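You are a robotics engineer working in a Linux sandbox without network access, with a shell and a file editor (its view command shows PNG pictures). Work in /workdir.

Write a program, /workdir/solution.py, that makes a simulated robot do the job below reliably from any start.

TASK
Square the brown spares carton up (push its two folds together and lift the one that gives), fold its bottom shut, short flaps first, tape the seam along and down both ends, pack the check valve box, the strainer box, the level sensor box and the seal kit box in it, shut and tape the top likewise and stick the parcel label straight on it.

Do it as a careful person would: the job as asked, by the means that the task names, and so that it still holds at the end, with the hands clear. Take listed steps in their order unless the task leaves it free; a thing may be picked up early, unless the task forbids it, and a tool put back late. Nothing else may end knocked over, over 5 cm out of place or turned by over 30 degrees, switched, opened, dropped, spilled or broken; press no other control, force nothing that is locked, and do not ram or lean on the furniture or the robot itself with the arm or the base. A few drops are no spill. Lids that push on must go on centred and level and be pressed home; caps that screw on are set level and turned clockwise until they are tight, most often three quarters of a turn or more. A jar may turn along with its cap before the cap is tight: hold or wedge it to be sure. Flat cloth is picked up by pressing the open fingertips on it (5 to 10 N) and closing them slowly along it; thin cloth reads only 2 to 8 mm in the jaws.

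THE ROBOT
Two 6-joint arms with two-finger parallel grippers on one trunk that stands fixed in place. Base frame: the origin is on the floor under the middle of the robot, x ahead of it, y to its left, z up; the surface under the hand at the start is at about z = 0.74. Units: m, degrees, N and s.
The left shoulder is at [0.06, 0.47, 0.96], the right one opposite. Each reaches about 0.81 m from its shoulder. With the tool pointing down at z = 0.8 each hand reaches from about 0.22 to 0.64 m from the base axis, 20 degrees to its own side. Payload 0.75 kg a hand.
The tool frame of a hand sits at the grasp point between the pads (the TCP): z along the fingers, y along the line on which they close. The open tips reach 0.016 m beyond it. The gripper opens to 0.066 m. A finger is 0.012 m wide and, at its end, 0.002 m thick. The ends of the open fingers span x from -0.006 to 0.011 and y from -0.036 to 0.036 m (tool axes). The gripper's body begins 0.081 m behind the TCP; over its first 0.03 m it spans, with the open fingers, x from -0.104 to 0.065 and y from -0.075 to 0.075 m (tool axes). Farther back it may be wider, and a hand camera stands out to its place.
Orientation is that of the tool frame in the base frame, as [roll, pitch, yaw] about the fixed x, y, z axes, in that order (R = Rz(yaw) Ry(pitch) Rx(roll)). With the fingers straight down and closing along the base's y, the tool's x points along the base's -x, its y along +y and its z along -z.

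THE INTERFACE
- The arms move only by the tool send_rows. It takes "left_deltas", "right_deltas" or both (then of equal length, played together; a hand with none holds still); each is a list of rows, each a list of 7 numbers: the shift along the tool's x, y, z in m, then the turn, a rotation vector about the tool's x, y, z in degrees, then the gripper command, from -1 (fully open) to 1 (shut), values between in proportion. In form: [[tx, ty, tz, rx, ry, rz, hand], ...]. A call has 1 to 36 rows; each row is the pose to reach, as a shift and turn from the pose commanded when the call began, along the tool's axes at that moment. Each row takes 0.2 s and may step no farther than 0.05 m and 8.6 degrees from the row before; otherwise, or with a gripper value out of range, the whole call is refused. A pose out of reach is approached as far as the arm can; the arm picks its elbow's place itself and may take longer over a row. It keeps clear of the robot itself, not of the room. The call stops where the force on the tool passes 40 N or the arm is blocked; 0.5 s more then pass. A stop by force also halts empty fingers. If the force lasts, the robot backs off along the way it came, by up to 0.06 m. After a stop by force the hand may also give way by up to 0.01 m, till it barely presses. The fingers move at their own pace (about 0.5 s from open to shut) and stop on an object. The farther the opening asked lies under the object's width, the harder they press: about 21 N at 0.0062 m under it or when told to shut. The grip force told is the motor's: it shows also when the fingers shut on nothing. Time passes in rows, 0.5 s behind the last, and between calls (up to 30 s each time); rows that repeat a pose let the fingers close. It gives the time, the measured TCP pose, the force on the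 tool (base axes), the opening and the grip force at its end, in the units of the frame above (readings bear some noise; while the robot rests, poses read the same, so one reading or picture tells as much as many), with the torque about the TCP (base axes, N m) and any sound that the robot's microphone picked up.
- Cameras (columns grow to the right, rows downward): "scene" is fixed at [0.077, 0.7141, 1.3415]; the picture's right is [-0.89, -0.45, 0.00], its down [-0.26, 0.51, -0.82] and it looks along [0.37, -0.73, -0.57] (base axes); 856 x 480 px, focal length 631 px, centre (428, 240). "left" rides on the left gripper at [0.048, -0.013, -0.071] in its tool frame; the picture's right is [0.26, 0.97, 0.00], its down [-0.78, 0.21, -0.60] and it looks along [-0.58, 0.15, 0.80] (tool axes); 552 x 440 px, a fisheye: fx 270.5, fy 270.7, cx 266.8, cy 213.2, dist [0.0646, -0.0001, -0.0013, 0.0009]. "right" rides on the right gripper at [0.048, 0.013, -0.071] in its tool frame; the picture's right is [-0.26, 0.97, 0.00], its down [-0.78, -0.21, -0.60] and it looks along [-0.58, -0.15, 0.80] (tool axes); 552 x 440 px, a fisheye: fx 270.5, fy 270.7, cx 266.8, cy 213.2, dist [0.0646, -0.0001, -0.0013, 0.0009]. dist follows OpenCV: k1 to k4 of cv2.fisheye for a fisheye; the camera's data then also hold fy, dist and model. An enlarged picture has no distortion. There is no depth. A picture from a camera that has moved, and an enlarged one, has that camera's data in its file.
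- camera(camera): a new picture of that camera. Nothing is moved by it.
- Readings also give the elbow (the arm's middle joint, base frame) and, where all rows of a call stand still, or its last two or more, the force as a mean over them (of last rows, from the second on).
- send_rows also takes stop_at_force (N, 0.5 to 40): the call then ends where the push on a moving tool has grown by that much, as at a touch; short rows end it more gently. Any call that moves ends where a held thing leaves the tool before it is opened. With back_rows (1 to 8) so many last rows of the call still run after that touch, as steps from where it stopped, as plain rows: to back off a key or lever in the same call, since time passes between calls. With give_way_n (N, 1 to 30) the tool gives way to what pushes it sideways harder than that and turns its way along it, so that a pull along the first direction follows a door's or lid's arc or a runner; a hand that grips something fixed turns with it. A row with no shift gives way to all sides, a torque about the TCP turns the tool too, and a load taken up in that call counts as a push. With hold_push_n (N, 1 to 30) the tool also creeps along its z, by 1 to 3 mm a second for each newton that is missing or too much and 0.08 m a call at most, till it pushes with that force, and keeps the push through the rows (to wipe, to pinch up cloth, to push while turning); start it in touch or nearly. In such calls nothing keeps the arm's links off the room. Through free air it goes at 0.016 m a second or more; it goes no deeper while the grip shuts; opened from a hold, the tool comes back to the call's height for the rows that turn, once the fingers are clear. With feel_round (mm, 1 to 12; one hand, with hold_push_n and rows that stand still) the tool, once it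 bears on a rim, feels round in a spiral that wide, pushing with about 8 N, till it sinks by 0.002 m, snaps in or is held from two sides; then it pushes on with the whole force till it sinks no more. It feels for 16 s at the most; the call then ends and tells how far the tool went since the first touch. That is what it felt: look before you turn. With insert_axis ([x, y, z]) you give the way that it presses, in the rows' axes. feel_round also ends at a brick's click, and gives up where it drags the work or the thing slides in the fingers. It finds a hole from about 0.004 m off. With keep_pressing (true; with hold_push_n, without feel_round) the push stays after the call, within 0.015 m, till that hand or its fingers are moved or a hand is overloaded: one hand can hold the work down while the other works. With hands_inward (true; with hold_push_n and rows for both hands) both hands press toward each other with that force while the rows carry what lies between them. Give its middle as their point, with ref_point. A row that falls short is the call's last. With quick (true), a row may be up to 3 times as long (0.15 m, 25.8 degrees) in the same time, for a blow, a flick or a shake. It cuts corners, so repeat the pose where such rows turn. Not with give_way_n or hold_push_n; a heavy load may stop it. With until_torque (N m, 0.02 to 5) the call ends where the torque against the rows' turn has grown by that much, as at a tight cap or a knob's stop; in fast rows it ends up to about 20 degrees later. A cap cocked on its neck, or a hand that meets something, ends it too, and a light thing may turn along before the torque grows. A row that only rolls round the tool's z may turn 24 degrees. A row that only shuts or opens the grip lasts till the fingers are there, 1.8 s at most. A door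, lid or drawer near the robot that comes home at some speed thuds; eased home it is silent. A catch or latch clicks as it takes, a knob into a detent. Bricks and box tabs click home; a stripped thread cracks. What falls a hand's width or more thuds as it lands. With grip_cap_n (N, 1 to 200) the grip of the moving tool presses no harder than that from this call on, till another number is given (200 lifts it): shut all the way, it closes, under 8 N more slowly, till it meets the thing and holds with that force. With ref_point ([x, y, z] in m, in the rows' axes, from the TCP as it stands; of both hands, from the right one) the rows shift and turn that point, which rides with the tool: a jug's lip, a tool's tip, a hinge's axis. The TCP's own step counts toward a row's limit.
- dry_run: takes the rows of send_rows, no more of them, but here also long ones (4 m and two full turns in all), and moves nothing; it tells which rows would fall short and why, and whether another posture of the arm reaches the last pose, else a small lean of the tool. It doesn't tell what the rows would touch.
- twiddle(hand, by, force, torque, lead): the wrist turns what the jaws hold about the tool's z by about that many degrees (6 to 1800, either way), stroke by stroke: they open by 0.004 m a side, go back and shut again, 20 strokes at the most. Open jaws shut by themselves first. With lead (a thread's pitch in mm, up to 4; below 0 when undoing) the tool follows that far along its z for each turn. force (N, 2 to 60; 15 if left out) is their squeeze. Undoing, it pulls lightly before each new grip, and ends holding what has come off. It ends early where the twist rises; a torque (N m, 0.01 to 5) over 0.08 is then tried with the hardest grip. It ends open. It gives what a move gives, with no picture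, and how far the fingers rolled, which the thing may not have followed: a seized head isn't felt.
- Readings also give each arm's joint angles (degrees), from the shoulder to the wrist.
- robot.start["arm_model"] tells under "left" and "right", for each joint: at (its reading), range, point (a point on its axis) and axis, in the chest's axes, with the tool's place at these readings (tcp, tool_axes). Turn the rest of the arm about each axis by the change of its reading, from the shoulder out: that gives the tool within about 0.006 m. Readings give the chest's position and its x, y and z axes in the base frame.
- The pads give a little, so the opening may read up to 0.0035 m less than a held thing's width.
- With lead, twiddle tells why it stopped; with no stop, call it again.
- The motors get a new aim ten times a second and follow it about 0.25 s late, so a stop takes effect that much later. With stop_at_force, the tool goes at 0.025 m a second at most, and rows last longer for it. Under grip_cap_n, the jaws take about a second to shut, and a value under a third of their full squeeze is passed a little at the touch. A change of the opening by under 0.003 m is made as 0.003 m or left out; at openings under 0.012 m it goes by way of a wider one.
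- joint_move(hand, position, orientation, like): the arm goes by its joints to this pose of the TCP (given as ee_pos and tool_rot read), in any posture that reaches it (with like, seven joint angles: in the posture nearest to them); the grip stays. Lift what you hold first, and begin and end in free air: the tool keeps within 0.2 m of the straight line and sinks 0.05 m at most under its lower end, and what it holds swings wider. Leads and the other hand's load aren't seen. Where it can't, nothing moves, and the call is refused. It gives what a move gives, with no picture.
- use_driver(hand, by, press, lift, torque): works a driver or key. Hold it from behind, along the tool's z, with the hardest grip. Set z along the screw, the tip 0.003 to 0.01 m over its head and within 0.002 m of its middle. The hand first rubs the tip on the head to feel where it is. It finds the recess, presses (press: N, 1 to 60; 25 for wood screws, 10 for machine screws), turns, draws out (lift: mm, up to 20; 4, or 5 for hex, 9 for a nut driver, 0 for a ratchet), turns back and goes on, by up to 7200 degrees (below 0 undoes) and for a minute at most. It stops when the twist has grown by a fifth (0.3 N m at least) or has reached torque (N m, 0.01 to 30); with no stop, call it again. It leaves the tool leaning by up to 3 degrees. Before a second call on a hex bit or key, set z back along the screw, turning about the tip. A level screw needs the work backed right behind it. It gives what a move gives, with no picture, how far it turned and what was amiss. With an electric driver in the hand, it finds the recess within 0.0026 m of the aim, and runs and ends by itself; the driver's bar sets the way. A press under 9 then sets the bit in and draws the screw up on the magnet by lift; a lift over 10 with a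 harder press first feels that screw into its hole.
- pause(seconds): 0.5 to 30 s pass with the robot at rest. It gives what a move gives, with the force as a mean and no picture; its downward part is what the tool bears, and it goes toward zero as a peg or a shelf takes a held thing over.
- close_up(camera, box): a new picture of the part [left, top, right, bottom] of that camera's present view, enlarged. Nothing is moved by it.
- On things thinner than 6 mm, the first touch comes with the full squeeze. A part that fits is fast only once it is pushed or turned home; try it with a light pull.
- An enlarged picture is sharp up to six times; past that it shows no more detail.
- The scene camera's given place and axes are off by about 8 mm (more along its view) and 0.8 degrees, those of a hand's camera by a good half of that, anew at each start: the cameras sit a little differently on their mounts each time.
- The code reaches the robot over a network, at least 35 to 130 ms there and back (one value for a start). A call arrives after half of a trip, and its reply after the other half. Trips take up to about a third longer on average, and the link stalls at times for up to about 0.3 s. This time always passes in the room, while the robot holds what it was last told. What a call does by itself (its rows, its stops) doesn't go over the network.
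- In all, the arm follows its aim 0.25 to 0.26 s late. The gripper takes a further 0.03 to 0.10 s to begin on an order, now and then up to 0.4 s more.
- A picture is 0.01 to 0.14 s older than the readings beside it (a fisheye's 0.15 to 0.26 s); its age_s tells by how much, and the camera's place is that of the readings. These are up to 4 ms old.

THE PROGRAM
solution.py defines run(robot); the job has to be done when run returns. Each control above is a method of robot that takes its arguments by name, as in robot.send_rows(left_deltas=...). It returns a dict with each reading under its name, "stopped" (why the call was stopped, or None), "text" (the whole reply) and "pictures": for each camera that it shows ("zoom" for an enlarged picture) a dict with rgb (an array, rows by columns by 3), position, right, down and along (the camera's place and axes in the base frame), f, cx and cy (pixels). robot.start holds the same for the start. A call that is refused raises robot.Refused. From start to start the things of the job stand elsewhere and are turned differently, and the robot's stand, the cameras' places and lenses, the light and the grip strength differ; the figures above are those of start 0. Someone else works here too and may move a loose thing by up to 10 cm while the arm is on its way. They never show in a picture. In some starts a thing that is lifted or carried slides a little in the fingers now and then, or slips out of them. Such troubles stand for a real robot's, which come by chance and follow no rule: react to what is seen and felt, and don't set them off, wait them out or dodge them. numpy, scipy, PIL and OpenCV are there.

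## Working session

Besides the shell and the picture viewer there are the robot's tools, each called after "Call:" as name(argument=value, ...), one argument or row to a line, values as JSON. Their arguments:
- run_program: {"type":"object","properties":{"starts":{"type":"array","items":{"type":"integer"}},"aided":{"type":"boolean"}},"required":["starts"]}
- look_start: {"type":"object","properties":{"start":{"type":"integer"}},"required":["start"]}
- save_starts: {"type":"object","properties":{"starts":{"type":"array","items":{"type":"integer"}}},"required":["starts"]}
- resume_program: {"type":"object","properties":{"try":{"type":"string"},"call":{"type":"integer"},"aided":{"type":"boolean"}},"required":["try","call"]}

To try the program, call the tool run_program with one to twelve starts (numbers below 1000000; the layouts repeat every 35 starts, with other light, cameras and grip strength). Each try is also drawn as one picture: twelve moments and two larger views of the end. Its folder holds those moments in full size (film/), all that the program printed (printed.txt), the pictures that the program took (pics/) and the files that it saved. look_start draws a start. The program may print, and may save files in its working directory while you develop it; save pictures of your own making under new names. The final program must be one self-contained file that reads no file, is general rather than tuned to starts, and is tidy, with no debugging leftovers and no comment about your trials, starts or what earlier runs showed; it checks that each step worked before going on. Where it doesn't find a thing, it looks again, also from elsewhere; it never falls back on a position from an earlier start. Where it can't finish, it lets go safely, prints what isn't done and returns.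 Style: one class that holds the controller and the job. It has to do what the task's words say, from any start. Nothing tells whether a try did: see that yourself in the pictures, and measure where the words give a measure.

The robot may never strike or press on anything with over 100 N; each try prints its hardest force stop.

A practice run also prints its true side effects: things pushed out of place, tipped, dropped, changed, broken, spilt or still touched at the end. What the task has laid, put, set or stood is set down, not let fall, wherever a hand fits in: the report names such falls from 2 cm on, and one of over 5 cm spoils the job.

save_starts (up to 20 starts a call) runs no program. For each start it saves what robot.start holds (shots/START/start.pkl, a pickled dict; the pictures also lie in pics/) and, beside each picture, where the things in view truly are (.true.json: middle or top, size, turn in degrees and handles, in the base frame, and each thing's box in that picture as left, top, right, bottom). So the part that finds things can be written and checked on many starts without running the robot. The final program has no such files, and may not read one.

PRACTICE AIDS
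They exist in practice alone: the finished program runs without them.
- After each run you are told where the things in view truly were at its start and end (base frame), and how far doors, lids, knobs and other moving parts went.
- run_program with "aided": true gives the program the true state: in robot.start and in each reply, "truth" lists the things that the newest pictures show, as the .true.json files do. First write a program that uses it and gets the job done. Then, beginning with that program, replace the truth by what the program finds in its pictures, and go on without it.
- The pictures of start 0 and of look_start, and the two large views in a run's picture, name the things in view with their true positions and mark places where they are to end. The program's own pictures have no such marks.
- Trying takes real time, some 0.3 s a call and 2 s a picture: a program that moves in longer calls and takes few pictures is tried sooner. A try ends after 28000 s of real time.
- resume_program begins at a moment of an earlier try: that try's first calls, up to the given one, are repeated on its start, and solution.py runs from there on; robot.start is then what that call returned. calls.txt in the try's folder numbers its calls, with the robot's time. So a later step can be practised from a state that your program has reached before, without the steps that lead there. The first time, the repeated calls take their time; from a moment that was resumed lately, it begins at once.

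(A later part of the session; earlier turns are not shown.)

```bash
cd /workdir && cat src/30_look.py src/35_find.py src/55_boxes.py
```

```text
    # ---- looking

    def look(self, hand):
        """A picture of a hand's camera, with what is needed to relate it to the room."""
        picture = self.call("camera", camera=hand)["pictures"][hand]
        tints, q = tints_of(picture["rgb"]), self.read_joints(hand)
        if hand not in self.table_tint:
            green = (tints[..., 0] < 0.05) & (tints[..., 1] - tints[..., 0] > 0.25)
            self.table_tint[hand] = np.median(tints[green], axis=0)
        return self.posed({
            "hand": hand, "q": q, "torques": weight_torques(hand, q, self.load[hand]), "opening": self.opening(hand),
            "other": self.body(OTHER[hand], self.joints(OTHER[hand]))[0], "tints": tints - self.table_tint[hand],
            "focal": vec(picture["f"], picture["fy"]), "centre": vec(picture["cx"], picture["cy"]),
            "bend": [*picture["dist"][::-1], 1]})

    def camera_at(self, view, errors):
        """The camera's pose in the tool frame and in the room."""
        mount = self.mount[view["hand"]] @ nudge(errors[12:])
        return {**view, "mount": mount,
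                "pose": forward(view["hand"], view["q"] + errors[:6] + errors[6:12] * view["torques"]) @ mount}

    def posed(self, view):
        """The view as the calibration now places it, with the robot's own fingers and other arm blanked out."""
        view = self.camera_at(view, self.errors[view["hand"]])
        own, hidden = {**view, "pose": view["mount"]}, np.zeros(view["tints"].shape[:2], np.uint8)
        base = hand_points(0).reshape(2, -1, 3)[1, 2:10] + (0, view["opening"] / 2, 0)
        ahead = carry(inv(view["pose"]), view["other"])[:, 2] > 0.02
        shapes = [project(view, view["other"][ahead])] if ahead.any() else []
        for side in (-1, 1):
            shapes += [project(own, np.vstack([finger_outline(view["opening"], side), base[4:] * (1, side, 1)])),
                       project(own, base * (1, side, 1))]
        for shape in shapes:
            cv2.fillConvexPoly(hidden, cv2.convexHull(shape.astype(np.int32)), 1)
        rows, columns = np.indices(hidden.shape)
        hidden = cv2.dilate(hidden, np.ones((7, 7))) | (np.hypot(columns - view["centre"][0], rows - view["centre"][1]) > 305)
        view["shown"] = np.where(hidden[..., None], np.float32(np.nan), view["tints"])
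        return view

    def calibrate(self, views, flat=None):
        """Finds the arms' errors from the fingers in the pictures, and from the flat carton (x, y, yaw) if given."""
        change = np.zeros(2 * len(ERRORS) + 3)
        change[:-3] = np.concatenate([(self.errors[hand] - ERRORS) / LEEWAY for hand in SIDE])

        def unpack(change):
            errors = dict(zip(SIDE, ERRORS + change[:-3].reshape(2, -1) * LEEWAY))
            return errors, flat and on_table(*flat + change[-3:] * (0.05, 0.05, 10))

        for reach in (40, 20, 10, 4, 3) if flat else (25, 10, 4):
            frame = unpack(change)[1]
            fingers = [match_fingers(view, min(reach, 4) if flat else reach) for view in views]
            matches = [flat and match_edges(placed(frame, flat_shape()), view, reach) for view in views]

            def misses(change):
                errors, frame = unpack(change)
                parts, found = flat and placed(frame, flat_shape()), []
                for view, (points, pixels, across), match in zip(views, fingers, matches):
                    view = self.camera_at(view, errors[view["hand"]])
                    found.append(((project({**view, "pose": view["mount"]}, points) - pixels) * across).sum(1) / 2)
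                    found += [edge_misses(parts, view, match)] if flat else []
                return np.concatenate(found)

            change = solve(misses, change, max(1, reach / 5))[0]
            self.errors, frame = unpack(change)
            views[:] = [self.posed(view) for view in views]
        return frame


    def sighting(self, hand, target, distance, axes):
        """The tool pose from which the hand's camera sees a point over the fingertips."""
        return tool_at(target, axes, self.mount[hand][:3, 3] + unit((-0.36, 0, 0.93)) * distance)

    def look_at(self, hand, target, distance, toward=None, tilts=(10, 25, 40)):
        toward = heading(SHOULDER[hand] - target) if toward is None else toward
        views = [(far, tilt, swing) for far in (1, 1.25) for tilt in tilts for swing in (0, -25, 25)]
        ways = [[self.sighting(hand, target, distance * far, leaning(tilt, toward + swing, "under"))]
                for far, tilt, swing in views]
        costs = [far + abs(tilt - tilts[0]) / 60 + abs(swing) / 80 for far, tilt, swing in views]
        self.approach(hand, *ways, gap=JAW, costs=costs, without=())
        return self.look(hand)

    def overview(self, hands):
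        """Pictures of the table from high up."""
        views = []
        for hand in hands:
            for x in (0.3, 0.49):
                self.approach(hand, [pose((x, 0.28 * SIDE[hand] - 0.08, 1.08), leaning(0, 180, "under"))], gap=JAW)
                views.append(self.look(hand))
        return views

    def varied_views(self, hand, target, count=6):
        """Pictures of a point from postures that differ as much as can be."""
        tools = [self.sighting(hand, target, distance, leaning(tilt, toward) @ rz(roll))
                 for tilt, distance in ((10, 0.36), (25, 0.25), (35, 0.45), (45, 0.33), (60, 0.27), (60, 0.45))
                 for toward in range(0, 360, 30) for roll in range(0, 360, 60)]
        options = np.array([q for tool in tools if tool[0, 3] > 0.22 for q, in postures(hand, [tool])
                            if abs(q[3]) < 110 and q[0] > -5 and q[2] < 135 and strain(q[None]) < 0.1
                            and self.room(hand, q).min() > 0.02])
        chosen, weights, views = [self.goal[hand]], vec(1, 2, 2, 0.5, 1, 0.4), []
        for _ in range(count):
            chosen.append(options[cdist(options * weights, chosen * weights).min(1).argmax()])
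        del chosen[0]
        while chosen:
            self.travel(hand, chosen.pop(np.abs(chosen - self.goal[hand]).max(1).argmin()))
            views.append(self.look(hand))
        return views

    # ---- finding things

    @property
    def carton(self):
        return self.things["carton"]

    def note(self, name, frame, form=None):
        """Notes where a thing is, and the room that it takes."""
        self.things[name], self.forms[name] = frame, self.forms[name] if form is None else form
        parts = self.models[name][0](*self.forms[name])
        corners = BULK.get(name, np.vstack([carry(own, CORNERS * half) for own, half, _ in parts]))
        self.blocks[name] = block(frame, corners.min(0), corners.max(0))

    def expect_carton(self, frame, shape, *form):
        self.models["carton"] = (shape, *MODELS["carton"][1:])
        self.note("carton", frame, form)

    def judge(self, name, guess, views):
        """Fits a thing to the pictures from a guess (x, y, yaw). Gives how well they agree, its frame and its form."""
        shape, height, step = self.models[name]

        def parts(x, y, yaw, rise, *form):
            return placed(on_table(x, y, yaw, height + rise), shape(*form))

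        nearest = min(np.linalg.norm(view["pose"][:3, 3] - on_table(*guess, height)[:3, 3]) for view in views)
        reaches = [reach for reach in (24, 12, 6) if reach < 6 or reach * nearest < 400 * step] + [4, 3]
        values, met, _ = fit(parts, (*guess, 0, *self.forms[name]), (step, step, 8, 0.003, *FORM_LEEWAY.get(shape, ())),
                             views, reaches)
        return (met * cover(skin(parts(*values), step / 2), pose(), views)[0],
                on_table(*values[:3], height + values[3]), tuple(values[4:]))

    def recognise(self, name, views, anywhere=False):
        """Searches pictures for a thing, near its last place or anywhere. Notes it and tells if it was found."""
        shape, height, step = self.models[name]
        area, yaws, found = grid((0.2, -0.85), (0.9, 0.65), step), np.arange(0, 360, 15.0), []
        if name in self.things:
            last = self.things[name]
            found.append(self.judge(name, (*last[:2, 3], yaw_of(last)), views))
            area = area[anywhere | (np.linalg.norm(area[:, :2] - last[:2, 3], axis=1) < 0.13)]
        if name in ("carton", "leaflet"):
            yaws = np.arange(-45, 46, 7.5) + (yaw_of(last) if found else 90 * (name == "carton"))
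        if not found or found[0][0] < 0.55:
            others = [self.blocks[other] for other in self.things if other != name and other not in (*BOXES, "gun")]
            level = area + UP * (TABLE + 0.005)
            area = area[(distances([self.tabletop], level)[0] < 0) & (distances(others + [self.blocks["stand"]], level).min(0) > 0.008)]
            found += [self.judge(name, guess, views) for guess in search(shape(*self.forms[name]), height, views, area, yaws, step)]
        score, frame, form = max(found, key=lambda one: one[0], default=(0, None, None))
        if score > 0.2:
            self.note(name, frame, form)
        return score > 0.2

    def inspect(self, name, *hands):
        """Finds a thing from places that show it well."""
        for distance in (1, 1.4):
            if name not in self.things:
                break
            middle, half = inv(self.blocks[name][0])[:3, 3], self.blocks[name][1]
            views = [self.look_at(hand, middle, distance * (0.17 + np.linalg.norm(half))) for hand in hands]
            if self.recognise(name, views):
                return views
        views = self.overview(hands)
        if not self.recognise(name, views, anywhere=True):
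            raise Trouble(f"the {name} is nowhere to be seen")
        return views

    def close_in(self, name, hands, approach):
        """Approaches a thing and looks at it again, till it is found where it was expected."""
        for _ in range(4):
            expected, result = self.things[name], approach()
            seen = self.recognise(name, [self.look(hand) for hand in hands])
            if not seen:
                self.inspect(name, *hands)
            if apart(expected, self.things[name]) < 0.025:
                return result if seen else approach()
        raise Trouble(f"the {name} does not stay in its place")

    def outline_table(self, views):
        cells = grid((0.1, -1), (1.1, 0.8), 0.008) + UP * TABLE
        green = np.array([likeness(tints_at(view, project(view, cells[None]))[0], 0) for view in views])
        cells = cells[np.nansum(green, 0) > 0.5 * np.isfinite(green).sum(0) + 0.3]
        middle, size, yaw = cv2.minAreaRect(np.float32(cells[:, :2]))
        self.tabletop = block(on_table(*middle, yaw), (*-vec(*size) / 2, -1), (*vec(*size) / 2, 1))

    def survey(self):
        """Calibrates both arms on the flat carton, and finds the table's outline and all that lies on it."""
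        self.blocks["unknown"] = block(pose(), (0, -1, 0), (1, 1, TABLE + 0.08))
        self.blocks["far"] = block(pose(), (0.62, -1, 0), (1, 1, 1.05))
        for _ in range(3):
            views = self.overview(SIDE)
            self.calibrate(views)
            self.outline_table(views)
            if not self.recognise("carton", views, anywhere=True):
                continue
            for hand in SIDE:
                self.park(OTHER[hand])
                views += self.varied_views(hand, carry(self.carton, (-0.075, 0, 0)))
            self.note("carton", self.calibrate(views, (*self.carton[:2, 3], yaw_of(self.carton))))
            if self.judge("carton", (*self.carton[:2, 3], yaw_of(self.carton)), views)[0] > 0.65:
                break
        else:
            raise Trouble("the flat carton is not seen well enough to calibrate the arms")
        self.park("right")
        self.outline_table(views)
        for name in list(MODELS)[1:]:
            if not (self.recognise(name, views[:4], True) or self.recognise(name, views, True)):
                self.inspect(name, *SIDE)
        del self.blocks["unknown"], self.blocks["far"]

    # ---- boxes

    def choose_grip(self, name, tilts, along=0.0, leans=(0,)):
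        """The easiest grip across a box's width, as (cost, tool pose in the box's frame); the first tilt is best."""
        size = BOXES[name]
        choices = [(roll, tilt, lean) for roll in ROLLS for tilt in tilts for lean in leans]
        grips = [roll @ pose((along, 0, size[2] / 2 - 0.005), rx(lean) @ leaning(tilt, 0, "under"))
                 for roll, tilt, lean in choices]
        ways = [[shifted(self.things[name] @ grip, UP * rise) for rise in (0.08, 0)] for grip in grips]
        costs = [abs(tilt - tilts[0]) / 15 + abs(lean) / 6 for _, tilt, lean in choices]
        cost, which, _ = self.easiest("left", ways, costs, (name,), size[1] + 0.02)
        return cost, None if which is None else grips[which]

    def take_box(self, name, choose):
        """Picks a box up with the grip that choose() gives, and gives that grip."""
        size = BOXES[name]

        def approach():
            held = choose()[1]
            if held is None:
                raise Trouble(f"the {name} box is out of reach")
            grip = self.things[name] @ held
            self.approach("left", [grip @ pose((0, 0, -0.09)), shifted(grip, UP * 0.04), grip], gap=size[1] + 0.02, without=(name,))
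            return held

        held = self.close_in(name, ["left"], approach)
        grip = self.things[name] @ held
        self.glide(left=shifted(grip, UP * 0.04))
        self.settle("left")
        self.glide(left=grip, step=0.008)
        self.settle("left")
        self.jaws(left=0)
        if abs(self.opening("left") - size[1] + 0.002) > 0.005:
            raise Trouble(f"the fingers missed the {name} box")
        del self.blocks[name]
        corners = [(x, y, -size[2] / 2) for x in (-size[0] / 2, size[0] / 2) for y in (-size[1] / 2, size[1] / 2)]
        self.cargo["left"] = carry(inv(held), corners)
        self.back_off("left", UP * 0.06)
        return held

    def drag_box(self, name):
        """Drags a box that is out of reach toward the left arm, under a fingertip."""
        toward = heading(SHOULDER["left"] - self.things[name][:3, 3])
        pull = vec(cos(toward), sin(toward), 0)

        def finger(hand, rise, far=0.0, tilt=55):
            box = self.things[name]
            spot = carry(box, (0.012 * np.sign(box[:3, 0] @ pull), 0, BOXES[name][2] / 2))
            return tool_at(spot + UP * rise + pull * far, leaning(tilt, toward), (0, 0, TIP))

        finger = self.line_up(name, finger, [(0.06, 0.04), (0,), (0, 0.07)], {"left": 0}, [{"tilt": 45}, {"tilt": 58}])
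        self.glide(left=finger("left", 0.015))
        self.settle("left")
        self.glide(left=finger("left", 0), step=0.003, pushes={"left": -UP * 4})
        self.glide(left=finger("left", 0, 0.07), step=0.005)
        self.back_off("left", UP * 0.06)
        self.note(name, shifted(self.things[name], pull * 0.07))

    def move_box(self, name):
        """Puts a box on a free spot, turned so that it is easy to pack from there."""
        choose = partial(self.choose_grip, name, (15, 0, 28, 40, 50), leans=(0, 12, -12))
        for _ in range(3):
            if choose()[0] > 9:
                self.drag_box(name)
                self.inspect(name, "left")
        spot, held = self.free_spot(name), self.take_box(name, choose)
        spots = [spot @ pose(matrix=rz(angle)) @ roll for angle in (0, 15, -15) for roll in ROLLS]
        spot = spots[self.approach("left", *[[shifted(spot @ held, UP * 0.07), spot @ held] for spot in spots], without=())]
        self.glide(left=shifted(spot @ held, UP * 0.025))
        self.settle("left")
        self.glide(left=shifted(spot @ held, UP * 0.001), step=0.005)
        self.jaws(left=BOXES[name][1] + 0.018)
        self.cargo["left"] = np.zeros((0, 3))
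        self.back_off("left", UP * 0.07)
        self.note(name, spot)

    def in_the_way(self, name):
        size = BOXES[name]
        return distances(self.work_area(), carry(self.things[name], outline(-size[0] / 2, size[0] / 2, size[1] / 2, 0))).min() < 0

    def clear_boxes(self):
        """Moves the boxes that lie where the carton is worked on, or that could not be packed from where they lie."""
        for name in sorted(BOXES, key=lambda name: np.linalg.norm(self.things[name][:3, 3] - SHOULDER["left"])):
            if self.in_the_way(name) or self.packing_grip(name)[0] > 4:
                self.move_box(name)

    @staticmethod
    def packing_style(name):
        """The hand's tilt and its place along the box, so that it fits between the short flaps."""
        return (31, 0.012) if SLOTS[name][0] < 0 else (15, -0.014)

    def packing_grip(self, name):
        tilt, along = self.packing_style(name)
        return self.choose_grip(name, (tilt, tilt - 9, tilt + 9), along)

    def pack(self, name):
        size, (x, y) = BOXES[name], SLOTS[name]
        if self.packing_grip(name)[0] > 6:
            self.move_box(name)
        self.take_box(name, partial(self.packing_grip, name))
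        tilt, along = self.packing_style(name)
        grip = pose((along, 0, size[2] / 2 - 0.005), leaning(tilt, 0, "under"))

        def slot(rise, share=1.0):
            return self.carton @ pose((x, y * share, 0.016 + size[2] / 2 + rise), rx(11 * np.sign(y))) @ grip

        self.approach("left", [slot(0.19), slot(0)])
        self.glide(left=slot(0.11))
        self.settle("left")
        self.glide(left=slot(0.04), step=0.01)
        self.settle("left")
        self.glide(left=slot(0), step=0.005)
        self.jaws(left=size[1] + 0.007)
        self.cargo["left"] = np.zeros((0, 3))
        self.glide(left=[slot(0.04, 0.85), slot(0.19, 0.6)], step=0.012)
        del self.things[name]
```

```bash
cd /workdir && cat src/60_tape.py src/65_label.py src/70_job.py dev/devtail.py dev/z1.py mk
```

```text
    # ---- taping

    def gun_grip(self, rise=0.0):
        return self.things["gun"] @ pose((-0.045, -0.017, rise - 0.004), aim(vec(cos(48), 0, -sin(48)), vec(1, 0, 0)))

    def take_gun(self):
        self.close_in("gun", ["right"], lambda: self.approach(
            "right", [self.gun_grip(0.12), self.gun_grip(), self.gun_grip(0.22)], gap=0.05, without=("gun",)))
        self.glide(right=self.gun_grip(0.06))
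        self.settle("right")
        self.glide(right=self.gun_grip(), step=0.01)
        self.settle("right")
        self.jaws(right=0)
        if not 0.012 < self.opening("right") < 0.024:
            raise Trouble("the fingers missed the tape gun's handle")
        del self.blocks["gun"]
        self.hold_gun(pose((-0.047, -0.012, -0.008), aim(vec(cos(36), 0, -sin(36)), vec(1, 0, 0))))
        self.glide(right=self.gun_grip(0.22), step=0.015, rest=2)

    def hold_gun(self, held):
        """Notes how the gun sits in the right hand: held is the tool's pose in the gun's frame."""
        self.held = held
        self.load["right"] = (GUN_MASS, carry(inv(held), (0.02, 0, 0)))
        self.tip["right"] = carry(inv(held), ROLLER)
        self.cargo["right"] = carry(inv(held), GUN_OUTLINE)

    def check_held_gun(self):
        """Sees how the gun sits in the fingers."""
        view, tool = self.look("right"), self.where("right")

        def held(*change):
            return self.held @ nudge(change)

        change, met, _ = fit(lambda *change: placed(tool @ inv(held(*change)), gun_shape()), np.zeros(6),
                             (6, 1, 6, 2, 8, 3), [view], (30, 20, 10, 5, 3))
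        if met < 0.25:
            raise Trouble("the tape gun does not sit right in the hand")
        self.hold_gun(held(*change))

    def put_gun_back(self):
        self.approach("right", [self.gun_grip(0.15), self.gun_grip()])
        self.glide(right=self.gun_grip(0.05))
        self.settle("right")
        self.glide(right=self.gun_grip(), step=0.005)
        self.load["right"], self.tip["right"], self.cargo["right"] = None, np.zeros(3), np.zeros((0, 3))
        self.jaws(right=0.05)
        self.back_off("right", UP * 0.12)
        self.note("gun", self.things["gun"])

    def tape_seam(self, side):
        """Rolls one strip up the right end, along the seam and down the left end, and cuts it."""
        carton, shut, r = self.carton, SHUT[side], ROLLER_RADIUS
        along = carton[:3, 0]

        def roller(x, z, lean):
            """The gun is slanted where the reach ends, and leans less where the hand would meet the robot's plate."""
            slant = 0
            for _ in range(40):
                axes = rz(slant) @ aim(vec(0, 1, 0), vec(-sin(lean), 0, -cos(lean)))
                tool = carton @ tool_at((x, 0, shut + z), axes, ROLLER) @ self.held
                q = inverse("right", tool, None, -360)
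                if abs(slant) < 12 and (stretch("right", tool) > 0.58 or q[1] > 66):
                    slant += np.sign(lean)
                elif lean > 68 and q is not None and carry(
                        self.command_for("right", q, 0), hand_points())[:, 2].min() < PLATE:
                    lean -= 1
                else:
                    break
            return tool

        def corner(z):
            return carton @ tool_at((0.06, -0.06, shut + z), leaning(52, -38, "under"), (0.006, 0, TIP))

        def roll(stations, push, step=0.005):
            self.glide(right=[roller(*station) for station in stations], step=step, twist=3, pushes={"right": push})

        def bite(end, z, lean, push):
            """Presses the roller on an end wall till the tape is heard to run. Gives the roller's place."""
            for inward in (0.004, 0.008, 0.012, 0.017):
                roll([(end * (wall - inward), z, lean)], push, step=0.002)
                if "rip" in self.heard:
                    break
            return end * (wall - inward)

        wall, depth, first, last = END + r, 0.036, -55, 82
        course = [(-wall - 0.04, 0.06, -30), (-wall - 0.025, -depth, first), (-wall, 0.03, -30), (0, r, 0),
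                  (wall, r, 40), (wall, 0, last), (wall, -depth, last), (wall, -depth, 35)]
        self.approach("right", [roller(*station) for station in course])
        self.settle("right")
        self.check_held_gun()
        self.glide(right=roller(*course[1]), step=0.012)
        self.settle("right")
        roll([(-wall - 0.004, -depth, first)], along * 0, step=0.004)
        self.heard = []
        x = bite(-1, -depth, first, along * 3 + UP)
        roll([(x, -0.02, -58), (x, 0.003, first)], along * 3 + UP * 2, step=0.004)
        roll([(-wall, 0.02, -45), (-END - 0.005, 0.026, -25)], along * 2)
        roll([(-END + 0.012, r + 0.003, -12)], -UP * 6 + along * 2)
        roll([(-0.015, r, -8)], -UP * 6 + along * 2, step=0.006)
        self.back_off("left", UP * 0.02)
        self.glide(left=[corner(0.025), corner(0.005)], gaps={"left": 0})
        self.glide(left=corner(0), step=0.002, pushes={"left": -UP * 12})
        roll([(0.05, r, 10), (END - 0.01, r, 32), (END + 0.006, r, 38)], -UP * 6 + along * 2, step=0.006)
        roll([(wall + 0.008, 0.004, 60), (wall + 0.012, -0.018, last)], -UP)
        self.heard = []
        roll([(wall, -0.022, last)], -along * 4 - UP, step=0.002)
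        x = bite(1, -0.028, last, -along * 4 - UP)
        roll([(x - 0.003, z, last) for z in (-0.038, -0.048)], -along * 4 - UP, step=0.003)
        roll([(wall, -0.042, 50), (wall, -0.04, 30)], -along * 4)
        roll([(wall + 0.04, -0.04, 25)], along * 0, step=0.008)
        roll([(wall + 0.04, 0.04, 15), (0.05, 0.09, 0), (-0.08, 0.1, -10)], along * 0, step=0.02)
        self.back_off("left", UP * 0.05)

    # ---- the label

    def stick_label(self):
        """Peels the label off by its free end, lays it on the carton along the seam and rubs it down."""
        half, top = LABEL[1] / 2, SHUT["top"]

        def pinch(hand, frame=None, back=0.0, rise=0.0, swing=0):
            frame = self.things["label"] if frame is None else frame
            return frame @ tool_at((half - 0.017 + back, 0, rise), leaning(70, swing), (0, 0, TIP))

        spot = self.carton @ pose((0.004, -0.024, top))
        way = [(None, 0.06, 0.05), (None, 0.035), (), (None, 0.02, 0.09)]
        styles = [{"swing": swing} for swing in (0, -20, -40)]
        pinch = self.line_up("label", pinch, way, {"left": 0.022}, styles)
        self.glide(left=pinch("left", *way[1]), step=0.012)
        self.settle("left")
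        self.glide(left=pinch("left"), step=0.005)
        self.settle("left")
        self.jaws(left=0)
        self.glide(left=[pinch("left", None, 0, 0.02), pinch("left", *way[3])], step=0.005)
        self.cargo["left"] = np.array([(x, y, 0.11) for x in (-0.038, 0.038) for y in (-0.04, 0.04)])
        self.approach("left", [pinch("left", spot, 0, 0.1), pinch("left", spot)])
        self.glide(left=pinch("left", spot, 0, 0.06), step=0.01)
        self.settle("left")
        self.glide(left=pinch("left", spot, 0, 0.025), step=0.005)
        self.glide(left=pinch("left", spot, 0, 0.007), step=0.004)
        self.settle("left")
        self.cargo["left"] = np.zeros((0, 3))

        def fingers(x, y, z):
            return spot @ tool_at((x, y, z), leaning(8, 90, "under"), (0.002, 0, TIP))

        def dab(x, y, force):
            self.glide(right=fingers(x, y, 0.012), pushes={"right": np.zeros(3)})
            self.glide(right=fingers(x, y, 0), step=0.004, pushes={"right": -UP * force})

        self.approach("right", [fingers(-0.008, 0, 0.08), fingers(-0.008, 0, 0)], gap=0.03)
        self.glide(right=fingers(-0.008, 0, 0.03))
        self.settle("right")
        dab(-0.008, 0, 12)
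        self.jaws(left=0.008)
        self.glide(left=[pinch("left", spot, 0.03, 0.006), pinch("left", spot, 0.06, 0.01)], step=0.004)
        self.glide(left=pinch("left", spot, 0.1, 0.08))
        for x, y in ((0.031, 0), (0.031, 0.023), (-0.031, 0.023), (-0.031, -0.023), (0.031, -0.023)):
            self.back_off("right", UP * 0.015)
            dab(x, y, 7)
        self.back_off("right", UP * 0.06)

    # ---- the job

    def make_room(self):
        self.plan_places()
        self.clear_boxes()
        if apart(self.carton, self.flat_place) > 0.01:
            self.slide_flat(self.flat_place)

    def stand_up(self):
        self.inspect("carton", *SIDE)
        self.turn_over((0.032, 0.1), 90, self.bench @ pose((0, -0.025, 0)), 0.163)
        self.expect_carton(self.bench, standing_shape, SHUT["bottom"], 0, 0, 0, 0)

    def fold_shorts(self, side):
        self.inspect("carton", *SIDE)
        self.fold_short_flaps(side)

    def fold_longs(self, side):
        self.inspect("carton", *SIDE)
        self.fold_long_flaps(side, self.tape_places[side])

    def tape(self, side):
        self.inspect("carton", "right")
        self.take_gun()
        self.tape_seam(side)
        self.put_gun_back()

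    def turn_upright(self):
        self.inspect("carton", *SIDE)
        self.turn_over((0, 0.117), 180, self.bench, 0.062)
        self.expect_carton(self.bench, standing_shape, SHUT["top"], 0, 0, 0, 0)

    def open_wide(self):
        self.inspect("carton", *SIDE)
        self.splay_long_flaps()
        self.inspect("carton", *SIDE)
        self.park("right")

    def label(self):
        self.inspect("carton", *SIDE)
        self.park("right")
        self.stick_label()
        self.inspect("carton", *SIDE)
        for hand in SIDE:
            self.park(hand)

    def steps(self):
        return [("survey", self.survey), ("room", self.make_room), ("square", self.square_up), ("stand", self.stand_up),
                ("shortsb", partial(self.fold_shorts, "bottom")), ("longsb", partial(self.fold_longs, "bottom")),
                ("tapeb", partial(self.tape, "bottom")), ("flip", self.turn_upright), ("splay", self.open_wide),
                *[(name[:4], partial(self.pack, name)) for name in BOXES],
                ("shortst", partial(self.fold_shorts, "top")), ("longst", partial(self.fold_longs, "top")),
                ("tapet", partial(self.tape, "top")), ("label", self.label)]


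# ======== development only
import time,signal,pickle,builtins,base64,zlib,traceback,sys,os
np.set_printoptions(precision=4, suppress=True, linewidth=200)
_T0=time.time(); _LOG=[]; MOCK=bool(os.environ.get('MOCKRUN'))
def log(*a):
    if not _LOG: _LOG.append(open('log.txt','w'))
    builtins.print(*a,file=_LOG[0],flush=True)
def keep(name,obj): pickle.dump(obj,open(name+'.pkl','wb'))
TN={'carton':('brown spares carton',180),'label':('parcel label',-90),'gun':('blue tape gun',0),'leaflet':('carton leaflet',90),**{n:(n+' box',0) for n in BOXES}}
SPY=[]
def mm(v): return ','.join(f'{1000*x:.0f}' for x in v)
def angles(T):
    g=lambda n:(f"{T['brown spares carton '+n]['now']:.0f}" if 'brown spares carton '+n in T else '.')
    return f"w{g('left wall') if g('left wall')!='.' else g('right wall')} "+' '.join(e[0].upper()+'/'.join(g(f'{s} {e} flap') for s in('front','back','left','right')) for e in('bottom','top'))
def true_frame(c,name,T):
    t=T.get(TN[name][0])
    if not t or name not in c.things: return None
    F=c.things[name]
    if name=='carton' and c.models[name][0] is standing_shape:
        yaw=yaw_of(F)+wrap(t['yaw']-yaw_of(F),180); b=T.get('brown spares carton back wall'); y=rz(yaw)[:,1]
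        m=(np.array(t['centre'])+b['centre'])/2 if b else np.array(t['centre'])-y*.075*np.sign((np.array(t['centre'])-F[:3,3])@y)
        return on_table(*m[:2],yaw)
    return on_table(*t['centre'][:2],t['yaw']+TN[name][1],MODELS[name][1])@pose((-.0965*(name=='leaflet'),0,0))
class Dev(CartonPacker):
    n=0; limit=5000; T={}; scores=[]; short=0
    def call(s,name,**kw):
        if time.time()-_T0>s.limit: raise SystemExit('watchdog')
        signal.alarm(400)
        r=super().call(name,**kw); s.n+=1
        if name in('send_rows','joint_move'): s.T={}
        if name in('camera','close_up'): s.T={**s.T,**{t['name']:t for t in r.get('truth') or []}}
        for k in r:
            if 'out of reach' in k: log(' SHORT',s.n,s.at(),k[:5],str(r[k])[:90])
        if r.get('stopped'): log(' STOP',s.n,s.at(),r['stopped'][:110])
        if r.get('heard'):
            w=str(r['heard']).replace(',',' ').split(); log(' ~',s.n,s.at(),' '.join(f'{w.count(x)}{x}' for x in dict.fromkeys(w)))
        return r
    def at(s):
        f=sys._getframe(1)
        while f.f_back and f.f_code.co_name in('call','send','follow','glide','both','roll','back_off','travel','approach','settle','jaws','anchor','bite','dab','<lambda>','close_in','line_up','follow'): f=f.f_back
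        return f'{f.f_code.co_name[:8]}{f.f_lineno-f.f_code.co_firstlineno}'
    def look(s,hand):
        v=super().look(hand); v['n']=s.n; v['T']=s.T; return v
    def judge(s,name,guess,views):
        r=super().judge(name,guess,views); s.scores.append(r); return r
    def follow(s,paths,*a,**k):
        if MOCK:
            for h,p in paths.items():
                x=strain(np.array(p)); R=np.array([s.room(h,q,('carton','arm'),s.gap[h]) for q in p[::-3]]).min(0); N=[n for n in s.blocks if n!='carton']
                if x>5: log(' strain',h,s.at(),round(x,1),p[-1].round())
                bad=[f'{n} {1000*r:.0f}' for n,r in zip(N,R) if r<.002 and n!='table' and not(s.at()[:4] in('take','drag') and n in(*BOXES,'gun')) and not(s.at()[:5]=='stick' and n=='label')]
                if bad: log(' touch',h,s.at(),bad)
        return super().follow(paths,*a,**k)
    def bare(s):
        d={k:v for k,v in s.__dict__.items() if k not in('robot','reading','models','scores')}
        return {**d,'shape':s.models['carton'][0].__name__,'reading':{k:v for k,v in s.reading.items() if k not in('pictures','truth','text')}}
    def recognise(s,name,views,anywhere=False):
        s.scores=[]; old=s.things.get(name); T={}
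        for v in views: T.update(v['T'])
        if not MOCK: keep(f'r{s.n:04d}{name[:4]}',(s.bare(),name,[{k:x for k,x in v.items() if k not in('tints','shown')} for v in views]))
        if MOCK:
            if old is None:
                s.things[name]=pose(); s.note(name,true_frame(s,name,T))
            return True
        ok=super().recognise(name,views,anywhere); F=true_frame(s,name,T); o=''
        if ok and old is not None: e=inv(old)@s.things[name]; o+=f' mv {mm(e[:2,3])},{yaw_of(e):.0f}'
        if ok and F is not None: e=inv(F)@s.things[name]; o+=f' err {mm(e[:3,3])},{wrap(yaw_of(e),180):.0f}'
        if name=='carton' and s.forms[name]: o+=f" form {np.round(s.forms[name][-4:]).astype(int).tolist()} {angles(T)}"
        log(f" [{s.n}] {name[:5]} {sys._getframe(1).f_code.co_name[:3]} {'/'.join(f'{100*r[0]:.0f}' for r in s.scores)}{'' if ok else ' NO'}{o}")
        return ok
    def glide(s,*a,**k):
        super().glide(*a,**k)
        if SPY and not MOCK:
            tag=s.at()
            if SPY[0](tag): s.spy(tag)
    def spy(s,tag):
        p=s.scene; X=carry(inv(camera_pose(p)),carry(s.carton,(0,0,.1))); u=X[:2]/X[2]*p['f']+(p['cx'],p['cy']); w=int(np.clip(.3*p['f']/X[2],72,400)); h=int(w*.56)
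        x=int(np.clip(u[0],w,856-w)); y=int(np.clip(u[1],h,480-h)); r=s.call('close_up',camera='scene',box=[x-w,y-h,x+w,y+h]); t=s.T.get('brown spares carton')
        log(f'  <{s.n}>',tag,' '.join(f"{h[0]}e {mm((s.where(h)-s.aimed(h))[:3,3]@s.carton[:3,:3])}" for h in SIDE),t and f"C {mm(carry(inv(s.carton),t['centre']))} y{wrap(t['yaw']-yaw_of(s.carton),180):.0f} t{t['tilt']}",angles(s.T))
    def plan_places(s):
        super().plan_places(); log(' places',[(*F[:2,3].round(2).tolist(),round(yaw_of(F))) for F in(s.carton,s.flat_place,s.bench)],'edge',round(.4-s.inside(vec(.4,-.2,TABLE)[None]),3))
    def check_held_gun(s):
        old=s.held
        if MOCK: return
        keep(f'r{s.n+1:04d}held',(s.bare(),'held',[]))
        super().check_held_gun(); t=s.T.get('blue tape gun'); o=''
        if t and 'handles' in t: G=s.where('right')@inv(s.held); o=f"err c {mm(G[:3,3]-t['centre'])} h {mm(carry(G,(-.0935,-.017,0))-t['handles'][0])}"
        log(f' [{s.n}] held',mm(s.held[:3,3]),turn_of(inv(old)@s.held).round(1),'roller mv',mm(carry(inv(s.held),ROLLER)-carry(inv(old),ROLLER)),o)
    def mark(s,name):
        keep('state_'+name,s.bare()); MOCK or log('==',name,'call',s.n,'t',int(s.reading['time_s']),'wall',int(time.time()-_T0))
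if MOCK:
    Dev.calibrate=lambda s,views,flat=None:flat and on_table(*flat); Dev.judge=lambda *a:(1,)
    Dev.outline_table=lambda s,views:setattr(s,'tabletop',block(pose(),(s.robot.edge,-.9,0),(s.robot.edge+.74,.45,2)))
def restore(c,d):
    c.__dict__.update(d); c.models={**MODELS,'carton':(globals()[d['shape']],*MODELS['carton'][1:])}
def begin(robot):
    signal.alarm(400); c=Dev.__new__(Dev)
    if STATE:
        restore(c,pickle.loads(zlib.decompress(base64.b64decode(STATE)))); c.robot=robot; c.reading={**c.reading,**robot.start}
    else:
        c.__init__(robot); c.scene={k:v for k,v in robot.start['pictures']['scene'].items() if k!='rgb'}
    return c
def drive(robot,until=None,before=None):
    c=begin(robot); steps=c.steps(); names=[n for n,_ in steps]
    try:
        for name,step in steps[names.index(FROM)+1 if FROM else 0:]:
            if before: before(c,name)
            step(); c.mark(name)
            if name==until: break
    except Exception as e:
        if MOCK: raise
        log('FAILED',name,repr(e),[f'{f.name}{f.lineno}' for f in traceback.extract_tb(sys.exc_info()[2])][1:]); c.mark('failed')
def run(robot): drive(robot)
#!/usr/bin/env python3
# ./mk dev/exp.py [run state]  -> dev solution.py ;  ./mk final -> clean solution.py
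import sys,glob,pickle,base64,zlib,os
os.chdir('/workdir')
src=''.join(open(f).read() for f in sorted(glob.glob('src/*.py')) if sys.argv[1]=='final' or '99_' not in f)
if sys.argv[1]!='final':
    st=''
    if len(sys.argv)>2:
        raw=open(f'runs/{sys.argv[2]}/state_{sys.argv[3]}.pkl','rb').read(); st=base64.b64encode(zlib.compress(raw)).decode(); print('resume call',pickle.loads(raw)['n'])
    src+=open('dev/devtail.py').read()+open('dev/consts.py').read()+open('dev/truthful.py').read()+f'STATE={st!r}\nFROM={(sys.argv[3] if st else None)!r}\n'+open(sys.argv[1]).read()
compile(src,'solution.py','exec'); open('solution.py','w').write(src)
```

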